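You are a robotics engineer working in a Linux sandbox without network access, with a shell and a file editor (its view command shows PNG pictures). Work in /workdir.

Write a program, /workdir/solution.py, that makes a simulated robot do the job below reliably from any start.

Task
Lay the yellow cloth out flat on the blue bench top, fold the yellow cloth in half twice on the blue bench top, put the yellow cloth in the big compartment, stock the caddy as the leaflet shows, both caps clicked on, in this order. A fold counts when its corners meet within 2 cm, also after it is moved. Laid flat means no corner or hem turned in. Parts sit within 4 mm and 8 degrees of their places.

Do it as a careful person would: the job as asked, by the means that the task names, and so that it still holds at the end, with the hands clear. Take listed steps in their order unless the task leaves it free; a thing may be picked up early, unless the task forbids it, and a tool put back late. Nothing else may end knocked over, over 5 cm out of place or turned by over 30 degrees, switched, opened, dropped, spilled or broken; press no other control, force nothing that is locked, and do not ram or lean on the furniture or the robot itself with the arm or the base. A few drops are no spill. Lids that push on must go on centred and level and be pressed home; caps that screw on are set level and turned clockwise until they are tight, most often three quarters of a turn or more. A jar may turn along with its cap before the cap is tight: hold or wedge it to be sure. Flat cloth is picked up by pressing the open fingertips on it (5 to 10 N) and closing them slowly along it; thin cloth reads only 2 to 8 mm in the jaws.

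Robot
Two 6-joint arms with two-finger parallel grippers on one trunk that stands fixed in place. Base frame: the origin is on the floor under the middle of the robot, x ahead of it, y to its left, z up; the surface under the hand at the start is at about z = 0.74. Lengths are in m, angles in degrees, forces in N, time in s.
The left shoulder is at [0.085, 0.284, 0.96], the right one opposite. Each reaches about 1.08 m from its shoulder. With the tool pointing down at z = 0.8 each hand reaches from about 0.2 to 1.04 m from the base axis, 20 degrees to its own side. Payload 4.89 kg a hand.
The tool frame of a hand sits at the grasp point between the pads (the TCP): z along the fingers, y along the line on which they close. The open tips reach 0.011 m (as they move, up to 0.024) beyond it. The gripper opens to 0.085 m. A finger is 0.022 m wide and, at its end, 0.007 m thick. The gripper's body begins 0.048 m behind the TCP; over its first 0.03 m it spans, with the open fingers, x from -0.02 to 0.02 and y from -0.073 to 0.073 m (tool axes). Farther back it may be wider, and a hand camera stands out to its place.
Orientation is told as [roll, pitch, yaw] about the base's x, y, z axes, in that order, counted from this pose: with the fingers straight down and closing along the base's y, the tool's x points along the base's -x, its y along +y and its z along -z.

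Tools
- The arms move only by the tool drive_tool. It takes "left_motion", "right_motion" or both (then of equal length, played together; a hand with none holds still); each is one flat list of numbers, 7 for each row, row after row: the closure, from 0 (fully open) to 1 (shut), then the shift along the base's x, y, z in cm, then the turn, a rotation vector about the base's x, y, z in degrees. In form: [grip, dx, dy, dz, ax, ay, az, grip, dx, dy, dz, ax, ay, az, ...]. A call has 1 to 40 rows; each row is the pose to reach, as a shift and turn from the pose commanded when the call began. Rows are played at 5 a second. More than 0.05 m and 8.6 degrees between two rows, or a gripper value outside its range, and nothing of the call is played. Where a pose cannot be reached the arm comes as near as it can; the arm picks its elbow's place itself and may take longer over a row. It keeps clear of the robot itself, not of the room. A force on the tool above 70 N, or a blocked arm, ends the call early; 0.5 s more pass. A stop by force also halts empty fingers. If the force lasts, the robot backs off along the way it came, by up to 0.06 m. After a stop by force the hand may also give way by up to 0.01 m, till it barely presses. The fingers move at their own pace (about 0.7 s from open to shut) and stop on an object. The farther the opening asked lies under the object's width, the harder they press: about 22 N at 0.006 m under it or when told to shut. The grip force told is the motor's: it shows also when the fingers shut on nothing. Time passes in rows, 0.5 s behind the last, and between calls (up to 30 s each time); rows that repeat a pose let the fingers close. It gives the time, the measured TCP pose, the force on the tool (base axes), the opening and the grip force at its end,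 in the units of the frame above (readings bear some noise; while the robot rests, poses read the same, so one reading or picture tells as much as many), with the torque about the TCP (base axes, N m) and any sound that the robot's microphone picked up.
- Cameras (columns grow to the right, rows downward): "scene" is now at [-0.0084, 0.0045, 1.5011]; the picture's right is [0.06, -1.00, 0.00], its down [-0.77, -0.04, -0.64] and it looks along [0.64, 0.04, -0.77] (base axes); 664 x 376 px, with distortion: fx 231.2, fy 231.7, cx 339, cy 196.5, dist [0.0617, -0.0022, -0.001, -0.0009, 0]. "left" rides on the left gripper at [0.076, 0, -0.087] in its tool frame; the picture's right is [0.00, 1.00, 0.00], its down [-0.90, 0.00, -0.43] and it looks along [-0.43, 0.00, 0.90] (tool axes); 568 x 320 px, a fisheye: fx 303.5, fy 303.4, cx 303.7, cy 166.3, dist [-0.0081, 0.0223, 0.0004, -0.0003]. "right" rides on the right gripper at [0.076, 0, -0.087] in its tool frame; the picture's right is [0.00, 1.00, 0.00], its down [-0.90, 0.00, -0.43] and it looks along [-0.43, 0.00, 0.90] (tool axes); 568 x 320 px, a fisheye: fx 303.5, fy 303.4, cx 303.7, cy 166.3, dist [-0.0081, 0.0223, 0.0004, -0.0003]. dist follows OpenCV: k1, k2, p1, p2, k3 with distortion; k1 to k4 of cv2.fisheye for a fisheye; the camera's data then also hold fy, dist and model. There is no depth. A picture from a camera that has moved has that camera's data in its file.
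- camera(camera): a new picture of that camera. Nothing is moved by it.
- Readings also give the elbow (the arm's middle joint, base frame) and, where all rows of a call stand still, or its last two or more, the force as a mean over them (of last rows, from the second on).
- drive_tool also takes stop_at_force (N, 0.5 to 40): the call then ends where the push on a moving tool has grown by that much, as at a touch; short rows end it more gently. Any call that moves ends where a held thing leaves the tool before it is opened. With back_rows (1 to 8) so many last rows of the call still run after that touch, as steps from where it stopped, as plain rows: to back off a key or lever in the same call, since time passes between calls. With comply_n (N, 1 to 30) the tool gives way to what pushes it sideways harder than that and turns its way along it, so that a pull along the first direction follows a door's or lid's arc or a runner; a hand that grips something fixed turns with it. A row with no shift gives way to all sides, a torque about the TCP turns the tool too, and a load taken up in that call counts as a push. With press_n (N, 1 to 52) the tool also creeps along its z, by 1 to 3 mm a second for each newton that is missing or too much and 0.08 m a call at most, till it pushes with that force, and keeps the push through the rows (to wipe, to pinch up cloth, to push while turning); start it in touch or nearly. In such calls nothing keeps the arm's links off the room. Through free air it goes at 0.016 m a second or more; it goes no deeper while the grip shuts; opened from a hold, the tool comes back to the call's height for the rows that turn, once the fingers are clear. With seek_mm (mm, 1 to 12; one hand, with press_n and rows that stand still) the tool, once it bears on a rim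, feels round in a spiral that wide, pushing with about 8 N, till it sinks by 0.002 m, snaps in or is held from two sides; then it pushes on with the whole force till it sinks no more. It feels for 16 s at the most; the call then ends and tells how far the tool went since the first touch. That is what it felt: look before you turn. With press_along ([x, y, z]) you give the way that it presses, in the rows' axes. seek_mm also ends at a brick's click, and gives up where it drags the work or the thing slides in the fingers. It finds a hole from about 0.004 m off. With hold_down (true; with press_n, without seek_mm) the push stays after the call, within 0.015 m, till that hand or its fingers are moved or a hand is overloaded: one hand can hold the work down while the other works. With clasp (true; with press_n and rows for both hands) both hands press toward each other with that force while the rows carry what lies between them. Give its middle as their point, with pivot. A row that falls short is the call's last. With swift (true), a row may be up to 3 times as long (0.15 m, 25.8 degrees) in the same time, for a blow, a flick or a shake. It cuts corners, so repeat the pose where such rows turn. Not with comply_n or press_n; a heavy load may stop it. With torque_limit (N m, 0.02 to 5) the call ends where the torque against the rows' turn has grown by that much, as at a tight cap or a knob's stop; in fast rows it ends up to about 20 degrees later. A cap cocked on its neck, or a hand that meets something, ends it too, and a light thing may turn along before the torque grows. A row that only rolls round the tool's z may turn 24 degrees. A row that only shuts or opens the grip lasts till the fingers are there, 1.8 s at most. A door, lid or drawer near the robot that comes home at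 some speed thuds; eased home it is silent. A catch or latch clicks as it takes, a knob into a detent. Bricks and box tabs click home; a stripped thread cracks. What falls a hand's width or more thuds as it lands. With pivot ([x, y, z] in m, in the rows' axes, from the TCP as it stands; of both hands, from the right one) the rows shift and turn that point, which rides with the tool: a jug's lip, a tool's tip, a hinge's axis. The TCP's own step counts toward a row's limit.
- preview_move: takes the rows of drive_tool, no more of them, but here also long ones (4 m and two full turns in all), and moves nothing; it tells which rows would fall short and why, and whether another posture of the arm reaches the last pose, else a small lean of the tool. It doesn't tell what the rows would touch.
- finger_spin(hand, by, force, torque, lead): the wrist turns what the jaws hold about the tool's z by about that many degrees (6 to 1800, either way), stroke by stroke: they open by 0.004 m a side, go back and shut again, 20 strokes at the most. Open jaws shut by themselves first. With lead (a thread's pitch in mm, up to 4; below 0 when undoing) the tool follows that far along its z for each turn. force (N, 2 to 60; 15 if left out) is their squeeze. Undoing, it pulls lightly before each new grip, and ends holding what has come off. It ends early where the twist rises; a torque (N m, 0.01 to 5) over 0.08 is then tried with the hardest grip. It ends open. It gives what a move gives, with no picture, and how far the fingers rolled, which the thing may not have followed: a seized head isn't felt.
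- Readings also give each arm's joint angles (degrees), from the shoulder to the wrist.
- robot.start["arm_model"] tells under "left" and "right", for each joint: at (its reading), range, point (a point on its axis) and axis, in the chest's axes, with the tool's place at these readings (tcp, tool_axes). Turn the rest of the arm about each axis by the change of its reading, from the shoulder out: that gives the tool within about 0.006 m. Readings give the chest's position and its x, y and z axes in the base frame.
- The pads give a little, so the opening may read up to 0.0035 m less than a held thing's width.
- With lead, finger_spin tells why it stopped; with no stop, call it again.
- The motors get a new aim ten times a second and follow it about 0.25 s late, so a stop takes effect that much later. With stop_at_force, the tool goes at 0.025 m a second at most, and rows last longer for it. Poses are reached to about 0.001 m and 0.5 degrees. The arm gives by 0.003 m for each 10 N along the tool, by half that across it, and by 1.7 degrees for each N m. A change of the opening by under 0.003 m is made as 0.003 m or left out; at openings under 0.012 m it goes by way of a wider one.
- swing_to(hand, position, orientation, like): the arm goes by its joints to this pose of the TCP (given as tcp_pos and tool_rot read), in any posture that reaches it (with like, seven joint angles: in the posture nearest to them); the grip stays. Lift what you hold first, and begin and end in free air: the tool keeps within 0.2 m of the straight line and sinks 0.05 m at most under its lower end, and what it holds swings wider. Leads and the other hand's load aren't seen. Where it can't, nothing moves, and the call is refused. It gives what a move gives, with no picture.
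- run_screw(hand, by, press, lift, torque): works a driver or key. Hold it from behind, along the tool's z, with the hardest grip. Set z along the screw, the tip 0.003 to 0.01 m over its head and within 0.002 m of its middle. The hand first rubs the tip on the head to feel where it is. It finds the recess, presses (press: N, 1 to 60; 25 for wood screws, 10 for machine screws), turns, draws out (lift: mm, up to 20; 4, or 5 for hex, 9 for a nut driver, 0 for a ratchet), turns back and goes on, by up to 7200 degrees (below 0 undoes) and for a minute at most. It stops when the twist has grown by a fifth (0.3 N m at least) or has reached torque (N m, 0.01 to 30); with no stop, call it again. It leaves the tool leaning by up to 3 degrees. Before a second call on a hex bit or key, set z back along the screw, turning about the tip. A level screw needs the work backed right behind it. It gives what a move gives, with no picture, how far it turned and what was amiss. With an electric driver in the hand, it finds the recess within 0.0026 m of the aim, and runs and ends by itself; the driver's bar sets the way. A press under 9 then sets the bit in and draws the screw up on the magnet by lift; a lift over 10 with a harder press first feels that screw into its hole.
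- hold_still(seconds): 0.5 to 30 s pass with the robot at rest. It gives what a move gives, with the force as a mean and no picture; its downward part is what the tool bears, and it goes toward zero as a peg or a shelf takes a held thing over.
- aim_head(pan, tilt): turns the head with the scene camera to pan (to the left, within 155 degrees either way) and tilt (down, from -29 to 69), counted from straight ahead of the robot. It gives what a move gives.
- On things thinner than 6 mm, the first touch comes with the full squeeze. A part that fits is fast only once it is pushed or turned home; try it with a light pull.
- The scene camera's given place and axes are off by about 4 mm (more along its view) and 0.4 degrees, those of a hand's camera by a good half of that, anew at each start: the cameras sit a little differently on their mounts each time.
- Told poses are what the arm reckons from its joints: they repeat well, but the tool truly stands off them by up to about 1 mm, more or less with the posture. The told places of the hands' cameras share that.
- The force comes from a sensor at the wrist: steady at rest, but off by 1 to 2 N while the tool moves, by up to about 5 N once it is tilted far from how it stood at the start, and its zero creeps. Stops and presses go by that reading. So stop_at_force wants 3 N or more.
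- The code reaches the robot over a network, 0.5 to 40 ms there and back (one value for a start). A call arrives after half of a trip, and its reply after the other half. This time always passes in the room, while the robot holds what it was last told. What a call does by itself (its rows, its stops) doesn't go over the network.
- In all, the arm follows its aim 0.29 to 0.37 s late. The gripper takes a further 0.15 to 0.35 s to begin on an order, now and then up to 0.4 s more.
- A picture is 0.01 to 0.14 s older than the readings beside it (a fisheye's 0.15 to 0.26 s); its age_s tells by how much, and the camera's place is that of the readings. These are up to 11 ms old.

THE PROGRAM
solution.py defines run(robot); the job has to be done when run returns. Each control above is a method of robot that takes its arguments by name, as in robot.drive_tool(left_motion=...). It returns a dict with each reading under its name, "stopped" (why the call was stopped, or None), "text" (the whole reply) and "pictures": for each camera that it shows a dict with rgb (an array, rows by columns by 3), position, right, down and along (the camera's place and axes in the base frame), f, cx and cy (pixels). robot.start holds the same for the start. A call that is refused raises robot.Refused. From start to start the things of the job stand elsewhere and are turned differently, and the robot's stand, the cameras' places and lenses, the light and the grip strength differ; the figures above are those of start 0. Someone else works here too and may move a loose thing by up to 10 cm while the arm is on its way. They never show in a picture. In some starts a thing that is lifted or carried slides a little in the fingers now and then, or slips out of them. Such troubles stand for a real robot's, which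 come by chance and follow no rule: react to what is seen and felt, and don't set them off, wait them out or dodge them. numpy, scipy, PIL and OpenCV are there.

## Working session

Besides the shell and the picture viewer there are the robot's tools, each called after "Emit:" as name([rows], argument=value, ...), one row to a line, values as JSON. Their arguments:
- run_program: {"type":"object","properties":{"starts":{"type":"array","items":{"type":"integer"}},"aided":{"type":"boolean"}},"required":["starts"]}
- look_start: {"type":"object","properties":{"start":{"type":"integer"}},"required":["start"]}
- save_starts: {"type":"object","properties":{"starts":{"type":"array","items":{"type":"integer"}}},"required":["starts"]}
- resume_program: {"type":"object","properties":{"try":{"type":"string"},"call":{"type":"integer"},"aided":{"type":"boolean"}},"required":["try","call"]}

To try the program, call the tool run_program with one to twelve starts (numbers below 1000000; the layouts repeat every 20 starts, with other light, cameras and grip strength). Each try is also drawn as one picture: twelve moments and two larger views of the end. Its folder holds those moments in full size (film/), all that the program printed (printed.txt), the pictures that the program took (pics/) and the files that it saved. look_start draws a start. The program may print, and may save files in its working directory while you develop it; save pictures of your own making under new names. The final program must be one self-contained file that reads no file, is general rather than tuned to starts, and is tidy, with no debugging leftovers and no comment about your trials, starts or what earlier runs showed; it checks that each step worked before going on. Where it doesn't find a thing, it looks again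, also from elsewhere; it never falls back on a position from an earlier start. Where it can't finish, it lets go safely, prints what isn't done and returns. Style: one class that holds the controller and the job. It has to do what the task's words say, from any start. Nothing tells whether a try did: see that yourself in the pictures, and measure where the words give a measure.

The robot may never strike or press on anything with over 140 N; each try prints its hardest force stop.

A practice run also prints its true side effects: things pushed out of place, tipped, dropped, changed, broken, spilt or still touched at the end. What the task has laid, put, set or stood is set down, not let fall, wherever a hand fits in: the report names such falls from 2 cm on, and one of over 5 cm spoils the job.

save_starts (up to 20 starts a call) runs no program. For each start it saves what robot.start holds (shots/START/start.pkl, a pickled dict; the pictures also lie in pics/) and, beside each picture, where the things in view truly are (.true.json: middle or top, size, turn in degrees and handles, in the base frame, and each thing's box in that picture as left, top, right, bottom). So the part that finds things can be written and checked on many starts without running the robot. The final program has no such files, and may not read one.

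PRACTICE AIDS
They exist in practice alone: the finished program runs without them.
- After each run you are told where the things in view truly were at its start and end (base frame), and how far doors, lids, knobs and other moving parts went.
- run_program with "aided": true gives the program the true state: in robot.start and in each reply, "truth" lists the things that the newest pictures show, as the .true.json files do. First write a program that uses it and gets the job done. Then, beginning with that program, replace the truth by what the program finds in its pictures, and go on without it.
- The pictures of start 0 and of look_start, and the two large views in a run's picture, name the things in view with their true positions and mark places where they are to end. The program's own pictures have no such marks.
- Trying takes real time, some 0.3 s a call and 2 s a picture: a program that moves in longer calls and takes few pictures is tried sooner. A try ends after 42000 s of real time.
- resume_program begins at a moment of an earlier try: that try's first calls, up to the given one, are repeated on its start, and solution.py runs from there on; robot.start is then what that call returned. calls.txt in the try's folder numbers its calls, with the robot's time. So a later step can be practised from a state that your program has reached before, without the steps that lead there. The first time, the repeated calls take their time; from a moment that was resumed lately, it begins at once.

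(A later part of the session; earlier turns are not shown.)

Emit:
run_program(starts=[200,201,202,203,204,205,206,207,208,209,210,211], aided=false)

```text
start 200: the program ran to its end; ended at 623 s after 285 calls; force stops 0; side effects: none; picture: runs/070_start200/film.png
truly, at the start (base frame, m): yellow cloth middle [0.639, -0.17, 0.762], its own corners [[0.54, -0.207, 0.741], [0.647, -0.199, 0.741], [0.723, -0.066, 0.741], [0.604, -0.197, 0.79]], 19% lying open; blue bench top top [0.78, 0.32, 0.74], turned -90.0 degrees; big compartment top [0.646, 0.291, 0.748], turned -91.0 degrees; cleaning caddy middle [0.645, 0.232, 0.756], turned -91.0 degrees; spray bottle middle [0.468, 0.353, 0.794], turned -90.0 degrees; dust puffer middle [0.468, 0.292, 0.8], turned -90.0 degrees; gel pot middle [0.468, 0.104, 0.766], turned -90.0 degrees; key brush middle [0.41, 0.153, 0.781], turned -115.0 degrees; swab tube middle [0.481, 0.238, 0.783], turned 47.0 degrees; spray cap middle [0.447, 0.406, 0.756], turned -69.0 degrees; swab tube cap middle [0.468, 0.157, 0.752], turned -90.0 degrees; caddy leaflet middle [0.9, 0.328, 0.873], turned -95.0 degrees; stock tray middle [0.468, 0.25, 0.746], turned -90.0 degrees
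truly, at the end (base frame, m): yellow cloth middle [0.654, 0.3, 0.753], its own corners [[0.594, 0.226, 0.75], [0.585, 0.231, 0.749], [0.583, 0.232, 0.754], [0.592, 0.228, 0.749]], 26% lying open; blue bench top top [0.78, 0.32, 0.74], turned -90.0 degrees; big compartment top [0.646, 0.291, 0.748], turned -91.0 degrees; cleaning caddy middle [0.645, 0.232, 0.756], turned -91.0 degrees; spray bottle middle [0.705, 0.159, 0.798], turned -150.0 degrees; dust puffer middle [0.702, 0.103, 0.804], turned -100.0 degrees; gel pot middle [0.582, 0.134, 0.77], turned -90.0 degrees; key brush middle [0.644, 0.161, 0.789], turned -155.0 degrees; swab tube middle [0.644, 0.104, 0.787], turned 46.0 degrees; spray cap middle [0.705, 0.159, 0.84], turned -70.0 degrees; swab tube cap middle [0.644, 0.104, 0.826], turned 0.0 degrees
The job is done.

start 201: the program ran to its end; ended at 1278 s after 591 calls; force stops 0; side effects: none; picture: runs/070_start201/film.png
truly, at the start (base frame, m): yellow cloth middle [0.573, -0.243, 0.757], its own corners [[0.462, -0.228, 0.746], [0.578, -0.243, 0.741], [0.663, -0.16, 0.741], [0.511, -0.279, 0.757]], 21% lying open; blue bench top top [0.68, 0.17, 0.74], turned -90.0 degrees; big compartment top [0.558, 0.165, 0.748], turned -93.0 degrees; cleaning caddy middle [0.555, 0.106, 0.756], turned -93.0 degrees; spray bottle middle [0.383, 0.207, 0.794], turned -90.0 degrees; dust puffer middle [0.383, 0.146, 0.8], turned -90.0 degrees; gel pot middle [0.384, -0.042, 0.766], turned -90.0 degrees; key brush middle [0.397, 0.297, 0.781], turned -106.0 degrees; swab tube middle [0.31, 0.146, 0.779], turned -87.0 degrees; spray cap middle [0.31, 0.221, 0.752], turned -40.0 degrees; swab tube cap middle [0.396, 0.033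, 0.752], turned 115.0 degrees; caddy leaflet middle [0.837, 0.198, 0.873], turned -73.0 degrees; stock tray middle [0.384, 0.103, 0.746], turned -90.0 degrees
truly, at the end (base frame, m): yellow cloth middle [0.555, -0.303, 0.748], its own corners [[0.639, -0.179, 0.741], [0.658, -0.397, 0.741], [0.41, -0.424, 0.748], [0.436, -0.18, 0.752]], 72% lying open; blue bench top top [0.68, 0.17, 0.74], turned -90.0 degrees; big compartment top [0.558, 0.165, 0.748], turned -93.0 degrees; cleaning caddy middle [0.555, 0.106, 0.756], turned -93.0 degrees; spray bottle middle [0.613, 0.03, 0.798], turned -150.0 degrees; dust puffer middle [0.608, -0.025, 0.804], turned -150.0 degrees; gel pot middle [0.488, 0.008, 0.77], turned -90.0 degrees; key brush middle [0.552, 0.033, 0.789], turned -156.0 degrees; swab tube middle [0.55, -0.023, 0.787], turned -87.0 degrees; spray cap middle [0.613, 0.03, 0.84], turned -13.0 degrees; swab tube cap middle [0.55, -0.023, 0.826], turned 155.0 degrees; orange staff t-shirt middle [0.677, 0.797, 0.788], its own corners (two of the hem, then the upper outer ends) [[0.686, 0.703, 0.748], [0.658, 0.807, 0.746], [0.807, 0.717, 0.756], [0.618, 0.728, 0.745]], the middle of its top edge [0.71, 0.908, 0.748], 12% lying open
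Not done: laying the cloth flat; folding the cloth once; folding it again; putting it in the big compartment

start 202: the program ran to its end; ended at 731 s after 331 calls; force stops 0; side effects: none; picture: runs/070_start202/film.png
truly, at the start (base frame, m): yellow cloth middle [0.731, -0.175, 0.762], its own corners [[0.637, -0.234, 0.741], [0.739, -0.191, 0.741], [0.779, -0.057, 0.742], [0.727, -0.229, 0.741]], 20% lying open; blue bench top top [0.83, 0.27, 0.74], turned -90.0 degrees; big compartment top [0.703, 0.259, 0.748], turned -90.0 degrees; cleaning caddy middle [0.703, 0.2, 0.756], turned -90.0 degrees; spray bottle middle [0.518, 0.303, 0.794], turned -90.0 degrees; dust puffer middle [0.518, 0.242, 0.8], turned -90.0 degrees; gel pot middle [0.518, 0.054, 0.766], turned -90.0 degrees; key brush middle [0.569, 0.424, 0.752], turned 151.0 degrees; swab tube middle [0.459, 0.2, 0.779], turned -178.0 degrees; spray cap middle [0.494, 0.394, 0.752], turned -82.0 degrees; swab tube cap middle [0.496, 0.16, 0.752], turned -179.0 degrees; stock tray middle [0.518, 0.2, 0.746], turned -90.0 degrees
truly, at the end (base frame, m): yellow cloth middle [0.705, 0.267, 0.752], its own corners [[0.638, 0.203, 0.769], [0.639, 0.196, 0.749], [0.64, 0.198, 0.752], [0.636, 0.194, 0.756]], 25% lying open; blue bench top top [0.83, 0.27, 0.74], turned -90.0 degrees; big compartment top [0.703, 0.259, 0.748], turned -90.0 degrees; cleaning caddy middle [0.703, 0.2, 0.756], turned -90.0 degrees; spray bottle middle [0.764, 0.127, 0.798], turned -155.0 degrees; dust puffer middle [0.762, 0.071, 0.804], turned 31.0 degrees; gel pot middle [0.64, 0.101, 0.77], turned -90.0 degrees; key brush middle [0.704, 0.129, 0.789], turned 95.0 degrees; swab tube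 middle [0.704, 0.071, 0.787], turned -178.0 degrees; spray cap middle [0.764, 0.127, 0.84], turned 15.0 degrees; swab tube cap middle [0.704, 0.071, 0.826], turned -163.0 degrees
The job is done.

start 203: the program ran to its end; ended at 601 s after 268 calls; force stops 0; side effects: none; picture: runs/070_start203/film.png
truly, at the start (base frame, m): yellow cloth middle [0.514, -0.145, 0.759], its own corners [[0.399, -0.161, 0.741], [0.497, -0.142, 0.741], [0.591, -0.063, 0.741], [0.504, -0.207, 0.764]], 20% lying open; blue bench top top [0.68, 0.27, 0.74], turned -90.0 degrees; big compartment top [0.546, 0.278, 0.748], turned -92.0 degrees; cleaning caddy middle [0.544, 0.219, 0.756], turned -92.0 degrees; spray bottle middle [0.341, 0.397, 0.79], turned -166.0 degrees; dust puffer middle [0.35, 0.241, 0.8], turned -92.0 degrees; gel pot middle [0.344, 0.053, 0.766], turned -92.0 degrees; key brush middle [0.348, 0.189, 0.785], turned -92.0 degrees; swab tube middle [0.347, 0.147, 0.783], turned -92.0 degrees; spray cap middle [0.354, 0.349, 0.756], turned -92.0 degrees; swab tube cap middle [0.346, 0.106, 0.752], turned -92.0 degrees; caddy leaflet middle [0.777, 0.234, 0.873], turned -86.0 degrees; stock tray middle [0.349, 0.199, 0.746], turned -92.0 degrees
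truly, at the end (base frame, m): yellow cloth middle [0.55, 0.286, 0.753], its own corners [[0.478, 0.219, 0.75], [0.474, 0.223, 0.758], [0.473, 0.226, 0.758], [0.477, 0.224, 0.749]], 26% lying open; blue bench top top [0.68, 0.27, 0.74], turned -90.0 degrees; big compartment top [0.546, 0.278, 0.748], turned -92.0 degrees; cleaning caddy middle [0.544, 0.219, 0.756], turned -92.0 degrees; spray bottle middle [0.602, 0.145, 0.798], turned 134.0 degrees; dust puffer middle [0.6, 0.088, 0.804], turned 116.0 degrees; gel pot middle [0.479, 0.121, 0.77], turned -92.0 degrees; key brush middle [0.541, 0.148, 0.789], turned -52.0 degrees; swab tube middle [0.54, 0.092, 0.787], turned -162.0 degrees; spray cap middle [0.602, 0.145, 0.84], turned -173.0 degrees; swab tube cap middle [0.54, 0.092, 0.826], turned 28.0 degrees
The job is done.

start 204: the program ran to its end; ended at 886 s after 418 calls; force stops 0; side effects: none; picture: runs/070_start204/film.png
truly, at the start (base frame, m): yellow cloth middle [0.591, -0.251, 0.76], its own corners [[0.5, -0.308, 0.741], [0.6, -0.264, 0.741], [0.653, -0.13, 0.743], [0.588, -0.314, 0.741]], 21% lying open; blue bench top top [0.73, 0.17, 0.74], turned -90.0 degrees; big compartment top [0.615, 0.149, 0.748], turned -95.0 degrees; cleaning caddy middle [0.609, 0.09, 0.756], turned -95.0 degrees; spray bottle middle [0.406, 0.206, 0.794], turned 85.0 degrees; dust puffer middle [0.418, 0.142, 0.8], turned -90.0 degrees; gel pot middle [0.418, -0.046, 0.766], turned -90.0 degrees; key brush middle [0.361, 0.064, 0.781], turned -87.0 degrees; swab tube middle [0.434, 0.082, 0.783], turned -13.0 degrees; spray cap middle [0.361, 0.135, 0.752], turned -90.0 degrees; swab tube cap middle [0.418, 0.007, 0.752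], turned -90.0 degrees; caddy leaflet middle [0.869, 0.153, 0.873], turned -88.0 degrees; stock tray middle [0.418, 0.1, 0.746], turned -90.0 degrees
truly, at the end (base frame, m): yellow cloth middle [0.617, 0.152, 0.752], its own corners [[0.541, 0.088, 0.751], [0.545, 0.089, 0.757], [0.544, 0.083, 0.759], [0.551, 0.093, 0.761]], 26% lying open; blue bench top top [0.73, 0.17, 0.74], turned -90.0 degrees; big compartment top [0.615, 0.149, 0.748], turned -95.0 degrees; cleaning caddy middle [0.609, 0.09, 0.756], turned -95.0 degrees; spray bottle middle [0.663, 0.013, 0.798], turned 25.0 degrees; dust puffer middle [0.658, -0.042, 0.804], turned 89.0 degrees; gel pot middle [0.538, -0.004, 0.77], turned -90.0 degrees; key brush middle [0.602, 0.019, 0.789], turned -137.0 degrees; swab tube middle [0.598, -0.038, 0.787], turned -14.0 degrees; spray cap middle [0.663, 0.013, 0.84], turned -60.0 degrees; swab tube cap middle [0.598, -0.038, 0.826], turned 0.0 degrees; orange staff t-shirt middle [0.727, 0.797, 0.788], its own corners (two of the hem, then the upper outer ends) [[0.736, 0.703, 0.748], [0.708, 0.807, 0.746], [0.857, 0.717, 0.756], [0.668, 0.728, 0.745]], the middle of its top edge [0.76, 0.908, 0.748], 12% lying open
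The job is done.

start 205: the program ran to its end; ended at 601 s after 272 calls; force stops 0; side effects: none; picture: runs/070_start205/film.png
truly, at the start (base frame, m): yellow cloth middle [0.621, -0.146, 0.76], its own corners [[0.523, -0.205, 0.741], [0.627, -0.16, 0.741], [0.678, -0.029, 0.741], [0.611, -0.205, 0.743]], 24% lying open; blue bench top top [0.83, 0.32, 0.74], turned -90.0 degrees; big compartment top [0.712, 0.312, 0.748], turned -94.0 degrees; cleaning caddy middle [0.708, 0.254, 0.756], turned -94.0 degrees; spray bottle middle [0.532, 0.358, 0.794], turned -90.0 degrees; dust puffer middle [0.532, 0.297, 0.8], turned -90.0 degrees; gel pot middle [0.534, 0.109, 0.766], turned -90.0 degrees; key brush middle [0.498, 0.45, 0.781], turned -171.0 degrees; swab tube middle [0.541, 0.164, 0.783], turned 41.0 degrees; spray cap middle [0.531, 0.405, 0.756], turned -90.0 degrees; swab tube cap middle [0.458, 0.2, 0.748], turned 14.0 degrees; stock tray middle [0.533, 0.255, 0.746], turned -90.0 degrees; caddy leaflet middle [0.969, 0.332, 0.873], turned -90.0 degrees
truly, at the end (base frame, m): yellow cloth middle [0.712, 0.319, 0.753], its own corners [[0.639, 0.254, 0.749], [0.638, 0.254, 0.756], [0.638, 0.25, 0.754], [0.638, 0.254, 0.751]], 26% lying open; blue bench top top [0.83, 0.32, 0.74], turned -90.0 degrees; big compartment top [0.712, 0.312, 0.748], turned -94.0 degrees; cleaning caddy middle [0.708, 0.254, 0.756], turned -94.0 degrees; spray bottle middle [0.763, 0.176, 0.798], turned -149.0 degrees; dust puffer middle [0.758, 0.121, 0.804], turned -150.0 degrees; gel pot middle [0.638, 0.157, 0.77], turned -89.0 degrees; key brush middle [0.703, 0.181, 0.789], turned 140.0 degrees; swab tube middle [0.7, 0.126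, 0.787], turned -19.0 degrees; spray cap middle [0.763, 0.176, 0.84], turned 1.0 degrees; swab tube cap middle [0.7, 0.126, 0.826], turned -26.0 degrees
The job is done.

start 206: the program ran to its end; ended at 682 s after 306 calls; force stops 0; side effects: none; picture: runs/070_start206/film.png
truly, at the start (base frame, m): yellow cloth middle [0.535, -0.118, 0.761], its own corners [[0.434, -0.134, 0.741], [0.541, -0.131, 0.741], [0.609, -0.034, 0.765], [0.488, -0.17, 0.741]], 21% lying open; blue bench top top [0.73, 0.27, 0.74], turned -90.0 degrees; big compartment top [0.622, 0.241, 0.748], turned -99.0 degrees; cleaning caddy middle [0.613, 0.183, 0.756], turned -99.0 degrees; spray bottle middle [0.439, 0.3, 0.794], turned -107.0 degrees; dust puffer middle [0.418, 0.242, 0.8], turned -90.0 degrees; gel pot middle [0.418, 0.054, 0.766], turned -90.0 degrees; key brush middle [0.36, 0.118, 0.781], turned 38.0 degrees; swab tube middle [0.418, 0.148, 0.783], turned -90.0 degrees; spray cap middle [0.418, 0.35, 0.756], turned -90.0 degrees; swab tube cap middle [0.418, 0.107, 0.752], turned -90.0 degrees; stock tray middle [0.418, 0.2, 0.746], turned -90.0 degrees
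truly, at the end (base frame, m): yellow cloth middle [0.619, 0.246, 0.752], its own corners [[0.537, 0.193, 0.749], [0.536, 0.193, 0.751], [0.53, 0.193, 0.755], [0.533, 0.207, 0.753]], 26% lying open; blue bench top top [0.73, 0.27, 0.74], turned -90.0 degrees; big compartment top [0.622, 0.241, 0.748], turned -99.0 degrees; cleaning caddy middle [0.613, 0.183, 0.756], turned -99.0 degrees; spray bottle middle [0.66, 0.104, 0.798], turned -57.0 degrees; dust puffer middle [0.651, 0.047, 0.804], turned 83.0 degrees; gel pot middle [0.536, 0.094, 0.77], turned -90.0 degrees; key brush middle [0.601, 0.112, 0.789], turned -12.0 degrees; swab tube middle [0.593, 0.056, 0.787], turned -97.0 degrees; spray cap middle [0.66, 0.104, 0.84], turned 0.0 degrees; swab tube cap middle [0.593, 0.056, 0.826], turned 17.0 degrees
The job is done.

start 207: the program ran to its end; ended at 642 s after 312 calls; force stops 0; side effects: none; picture: runs/070_start207/film.png
truly, at the start (base frame, m): yellow cloth middle [0.619, -0.31, 0.76], its own corners [[0.517, -0.328, 0.741], [0.61, -0.303, 0.741], [0.72, -0.212, 0.741], [0.568, -0.352, 0.767]], 19% lying open; blue bench top top [0.78, 0.17, 0.74], turned -90.0 degrees; big compartment top [0.639, 0.164, 0.748], turned -86.0 degrees; cleaning caddy middle [0.644, 0.105, 0.756], turned -86.0 degrees; spray bottle middle [0.404, 0.121, 0.79], turned -128.0 degrees; dust puffer middle [0.468, 0.142, 0.8], turned -90.0 degrees; gel pot middle [0.468, -0.046, 0.766], turned -90.0 degrees; key brush middle [0.474, 0.072, 0.785], turned 29.0 degrees; swab tube middle [0.455, 0.195, 0.783], turned -55.0 degrees; spray cap middle [0.425, 0.293, 0.752], turned 72.0 degrees; swab tube cap middle [0.468, 0.007, 0.752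], turned -90.0 degrees; caddy leaflet middle [0.906, 0.078, 0.873], turned -85.0 degrees; stock tray middle [0.468, 0.1, 0.746], turned -90.0 degrees
truly, at the end (base frame, m): yellow cloth middle [0.643, 0.175, 0.752], its own corners [[0.581, 0.094, 0.752], [0.579, 0.098, 0.753], [0.582, 0.101, 0.749], [0.581, 0.103, 0.75]], 26% lying open; blue bench top top [0.78, 0.17, 0.74], turned -90.0 degrees; big compartment top [0.639, 0.164, 0.748], turned -86.0 degrees; cleaning caddy middle [0.644, 0.105, 0.756], turned -86.0 degrees; spray bottle middle [0.709, 0.037, 0.798], turned 179.0 degrees; dust puffer middle [0.714, -0.018, 0.804], turned -150.0 degrees; gel pot middle [0.59, 0.0, 0.77], turned -90.0 degrees; key brush middle [0.651, 0.032, 0.789], turned -10.0 degrees; swab tube middle [0.654, -0.023, 0.787], turned -55.0 degrees; spray cap middle [0.709, 0.037, 0.84], turned 165.0 degrees; swab tube cap middle [0.654, -0.023, 0.826], turned -33.0 degrees
The job is done.

start 208: the program ran to its end; ended at 656 s after 303 calls; force stops 0; side effects: none; picture: runs/070_start208/film.png
truly, at the start (base frame, m): yellow cloth middle [0.631, -0.196, 0.758], its own corners [[0.513, -0.215, 0.741], [0.633, -0.214, 0.741], [0.679, -0.105, 0.747], [0.627, -0.276, 0.741]], 25% lying open; blue bench top top [0.78, 0.17, 0.74], turned -90.0 degrees; big compartment top [0.658, 0.175, 0.748], turned -92.0 degrees; cleaning caddy middle [0.656, 0.116, 0.756], turned -92.0 degrees; spray bottle middle [0.406, 0.23, 0.79], turned -16.0 degrees; dust puffer middle [0.468, 0.142, 0.8], turned -90.0 degrees; gel pot middle [0.468, -0.046, 0.766], turned -90.0 degrees; key brush middle [0.468, 0.09, 0.785], turned -90.0 degrees; swab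 tube middle [0.457, 0.038, 0.783], turned 77.0 degrees; spray cap middle [0.474, 0.292, 0.752], turned 72.0 degrees; swab tube cap middle [0.41, 0.026, 0.748], turned -4.0 degrees; stock tray middle [0.468, 0.1, 0.746], turned -90.0 degrees; caddy leaflet middle [0.943, 0.142, 0.873], turned -94.0 degrees
truly, at the end (base frame, m): yellow cloth middle [0.658, 0.183, 0.752], its own corners [[0.582, 0.119, 0.756], [0.586, 0.119, 0.749], [0.587, 0.116, 0.755], [0.582, 0.12, 0.754]], 27% lying open; blue bench top top [0.78, 0.17, 0.74], turned -90.0 degrees; big compartment top [0.658, 0.175, 0.748], turned -92.0 degrees; cleaning caddy middle [0.656, 0.116, 0.756], turned -92.0 degrees; spray bottle middle [0.714, 0.042, 0.798], turned 44.0 degrees; dust puffer middle [0.712, -0.013, 0.804], turned 110.0 degrees; gel pot middle [0.592, 0.019, 0.77], turned -95.0 degrees; key brush middle [0.655, 0.044, 0.789], turned -50.0 degrees; swab tube middle [0.652, -0.012, 0.787], turned 26.0 degrees; spray cap middle [0.714, 0.042, 0.84], turned 163.0 degrees; swab tube cap middle [0.652, -0.012, 0.826], turned 15.0 degrees
The job is done.

start 209: the program ran to its end; ended at 553 s after 259 calls; force stops 0; side effects: none; picture: runs/070_start209/film.png
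truly, at the start (base frame, m): yellow cloth middle [0.649, -0.271, 0.76], its own corners [[0.552, -0.319, 0.741], [0.653, -0.288, 0.741], [0.723, -0.155, 0.742], [0.653, -0.343, 0.741]], 26% lying open; blue bench top top [0.78, 0.17, 0.74], turned -90.0 degrees; big compartment top [0.657, 0.171, 0.748], turned -86.0 degrees; cleaning caddy middle [0.661, 0.112, 0.756], turned -86.0 degrees; spray bottle middle [0.468, 0.203, 0.794], turned -90.0 degrees; dust puffer middle [0.468, 0.142, 0.8], turned -90.0 degrees; gel pot middle [0.484, 0.011, 0.766], turned 110.0 degrees; key brush middle [0.484, -0.053, 0.785], turned -100.0 degrees; swab tube middle [0.402, 0.056, 0.779], turned -36.0 degrees; spray cap middle [0.468, 0.25, 0.756], turned -90.0 degrees; swab tube cap middle [0.41, 0.173, 0.748], turned 110.0 degrees; stock tray middle [0.468, 0.1, 0.746], turned -90.0 degrees
truly, at the end (base frame, m): yellow cloth middle [0.654, 0.177, 0.752], its own corners [[0.587, 0.106, 0.751], [0.584, 0.104, 0.752], [0.584, 0.104, 0.756], [0.588, 0.108, 0.749]], 25% lying open; blue bench top top [0.78, 0.17, 0.74], turned -90.0 degrees; big compartment top [0.657, 0.171, 0.748], turned -86.0 degrees; cleaning caddy middle [0.661, 0.112, 0.756], turned -86.0 degrees; spray bottle middle [0.725, 0.045, 0.798], turned -141.0 degrees; dust puffer middle [0.728, -0.013, 0.804], turned 38.0 degrees; gel pot middle [0.604, 0.008, 0.77], turned 110.0 degrees; key brush middle [0.664, 0.041, 0.789], turned -89.0 degrees; swab tube middle [0.67, -0.016, 0.787], turned -37.0 degrees; spray cap middle [0.725, 0.045, 0.84], turned -105.0 degrees; swab tube cap middle [0.67, -0.016, 0.826], turned 105.0 degrees
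The job is done.

start 210: the program ran to its end; ended at 709 s after 324 calls; force stops 0; side effects: none; picture: runs/070_start210/film.png
truly, at the start (base frame, m): yellow cloth middle [0.558, -0.147, 0.759], its own corners [[0.452, -0.205, 0.741], [0.56, -0.164, 0.741], [0.634, -0.028, 0.741], [0.569, -0.214, 0.741]], 26% lying open; blue bench top top [0.68, 0.27, 0.74], turned -90.0 degrees; big compartment top [0.545, 0.257, 0.748], turned -85.0 degrees; cleaning caddy middle [0.55, 0.198, 0.756], turned -85.0 degrees; spray bottle middle [0.368, 0.303, 0.794], turned -90.0 degrees; dust puffer middle [0.368, 0.242, 0.8], turned -90.0 degrees; gel pot middle [0.368, 0.054, 0.766], turned -90.0 degrees; key brush middle [0.368, 0.19, 0.785], turned -90.0 degrees; swab tube middle [0.368, 0.148, 0.783], turned -90.0 degrees; spray cap middle [0.412, 0.392, 0.752], turned 89.0 degrees; swab tube cap middle [0.301, 0.124, 0.748], turned -27.0 degrees; caddy leaflet middle [0.807, 0.306, 0.873], turned -97.0 degrees
truly, at the end (base frame, m): yellow cloth middle [0.547, 0.265, 0.752], its own corners [[0.49, 0.195, 0.769], [0.486, 0.189, 0.751], [0.486, 0.186, 0.753], [0.488, 0.185, 0.755]], 26% lying open; blue bench top top [0.68, 0.27, 0.74], turned -90.0 degrees; big compartment top [0.545, 0.257, 0.748], turned -85.0 degrees; cleaning caddy middle [0.55, 0.198, 0.756], turned -85.0 degrees; spray bottle middle [0.615, 0.131, 0.798], turned -140.0 degrees; dust puffer middle [0.622, 0.077, 0.804], turned 110.0 degrees; gel pot middle [0.497, 0.092, 0.77], turned -90.0 degrees; key brush middle [0.556, 0.127, 0.789], turned -130.0 degrees; swab tube middle [0.562, 0.07, 0.787], turned -20.0 degrees; spray cap middle [0.615, 0.131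, 0.84], turned 10.0 degrees; swab tube cap middle [0.562, 0.07, 0.826], turned -26.0 degrees
The job is done.

start 211: the program ran to its end; ended at 925 s after 413 calls; force stops 0; side effects: none; picture: runs/070_start211/film.png
truly, at the start (base frame, m): yellow cloth middle [0.639, -0.174, 0.759], its own corners [[0.544, -0.226, 0.741], [0.643, -0.189, 0.741], [0.718, -0.05, 0.741], [0.657, -0.254, 0.741]], 28% lying open; blue bench top top [0.73, 0.22, 0.74], turned -90.0 degrees; big compartment top [0.604, 0.211, 0.748], turned -94.0 degrees; cleaning caddy middle [0.599, 0.152, 0.756], turned -94.0 degrees; spray bottle middle [0.395, 0.265, 0.794], turned -80.0 degrees; dust puffer middle [0.418, 0.192, 0.8], turned -90.0 degrees; gel pot middle [0.419, 0.017, 0.766], turned -169.0 degrees; key brush middle [0.413, 0.13, 0.785], turned -49.0 degrees; swab tube middle [0.361, 0.049, 0.779], turned -46.0 degrees; spray cap middle [0.361, 0.199, 0.752], turned 162.0 degrees; swab tube cap middle [0.361, -0.003, 0.748], turned -14.0 degrees; stock tray middle [0.418, 0.15, 0.746], turned -90.0 degrees; caddy leaflet middle [0.85, 0.16, 0.873], turned -84.0 degrees
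truly, at the end (base frame, m): yellow cloth middle [0.602, 0.211, 0.753], its own corners [[0.52, 0.153, 0.762], [0.522, 0.154, 0.759], [0.52, 0.153, 0.749], [0.545, 0.172, 0.767]], 26% lying open; blue bench top top [0.73, 0.22, 0.74], turned -90.0 degrees; big compartment top [0.604, 0.211, 0.748], turned -94.0 degrees; cleaning caddy middle [0.6, 0.152, 0.756], turned -94.0 degrees; spray bottle middle [0.655, 0.076, 0.798], turned -139.0 degrees; dust puffer middle [0.651, 0.021, 0.804], turned 70.0 degrees; gel pot middle [0.531, 0.057, 0.77], turned -169.0 degrees; key brush middle [0.594, 0.081, 0.789], turned -99.0 degrees; swab tube middle [0.591, 0.023, 0.787], turned -45.0 degrees; spray cap middle [0.655, 0.076, 0.84], turned 164.0 degrees; swab tube cap middle [0.591, 0.023, 0.826], turned -15.0 degrees
The job is done.
```

```bash
cd /workdir && cat > dev/e31.py <<'E'
import numpy as np, itertools
C={200:[[0.594, 0.226, 0.75], [0.585, 0.231, 0.749], [0.583, 0.232, 0.754], [0.592, 0.228, 0.749]],
202:[[0.638, 0.203, 0.769], [0.639, 0.196, 0.749], [0.64, 0.198, 0.752], [0.636, 0.194, 0.756]],
203:[[0.478, 0.219, 0.75], [0.474, 0.223, 0.758], [0.473, 0.226, 0.758], [0.477, 0.224, 0.749]],
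204:[[0.541, 0.088, 0.751], [0.545, 0.089, 0.757], [0.544, 0.083, 0.759], [0.551, 0.093, 0.761]],
205:[[0.639, 0.254, 0.749], [0.638, 0.254, 0.756], [0.638, 0.25, 0.754], [0.638, 0.254, 0.751]],
206:[[0.537, 0.193, 0.749], [0.536, 0.193, 0.751], [0.53, 0.193, 0.755], [0.533, 0.207, 0.753]],
207:[[0.581, 0.094, 0.752], [0.579, 0.098, 0.753], [0.582, 0.101, 0.749], [0.581, 0.103, 0.75]],
208:[[0.582, 0.119, 0.756], [0.586, 0.119, 0.749], [0.587, 0.116, 0.755], [0.582, 0.12, 0.754]],
209:[[0.587, 0.106, 0.751], [0.584, 0.104, 0.752], [0.584, 0.104, 0.756], [0.588, 0.108, 0.749]],
210:[[0.49, 0.195, 0.769], [0.486, 0.189, 0.751], [0.486, 0.186, 0.753], [0.488, 0.185, 0.755]],
211:[[0.52, 0.153, 0.762], [0.522, 0.154, 0.759], [0.52, 0.153, 0.749], [0.545, 0.172, 0.767]]}
for k,c in C.items():
    c=np.array(c)
    d3=[np.linalg.norm(a-b)*1e3 for a,b in itertools.combinations(c,2)]
    d2=[np.linalg.norm((a-b)[:2])*1e3 for a,b in itertools.combinations(c,2)]
    print(k,'3D',np.round(d3,0),round(max(d3),1),'2D',round(max(d2),1))
E
python dev/e31.py; for s in 200 201 202 204 206 210 211; do echo == $s; cat runs/070_start$s/printed.txt; ls runs/070_start$s/pics | wc -l; done
```

```text
200 3D [10. 13.  3.  5.  8. 11.] 13.2 2D 12.5
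202 3D [21. 18. 16.  4.  8.  7.] 21.2 2D 9.2
203 3D [10. 12.  5.  3. 10. 10.] 11.7 2D 8.6
204 3D [ 7. 10. 15.  6.  8. 12.] 15.0 2D 12.2
205 3D [7. 6. 2. 4. 5. 5.] 7.1 2D 4.1
206 3D [ 2.  9. 15.  7. 14. 14.] 15.1 2D 14.6
207 3D [5. 8. 9. 6. 6. 2.] 9.2 2D 9.0
208 3D [8. 6. 2. 7. 6. 6.] 8.1 2D 6.4
209 3D [4. 6. 3. 4. 6. 9.] 9.0 2D 5.7
210 3D [19. 19. 17.  4.  6.  3.] 19.4 2D 10.2
211 3D [ 4. 13. 32. 10. 30. 36.] 36.2 2D 31.4
== 200
The job is done.
146
== 201
Not done: laying the cloth flat; folding the cloth once; folding it again; putting it in the big compartment
208
== 202
The job is done.
154
== 204
The job is done.
166
== 206
The job is done.
150
== 210
The job is done.
154
== 211
The job is done.
182
```

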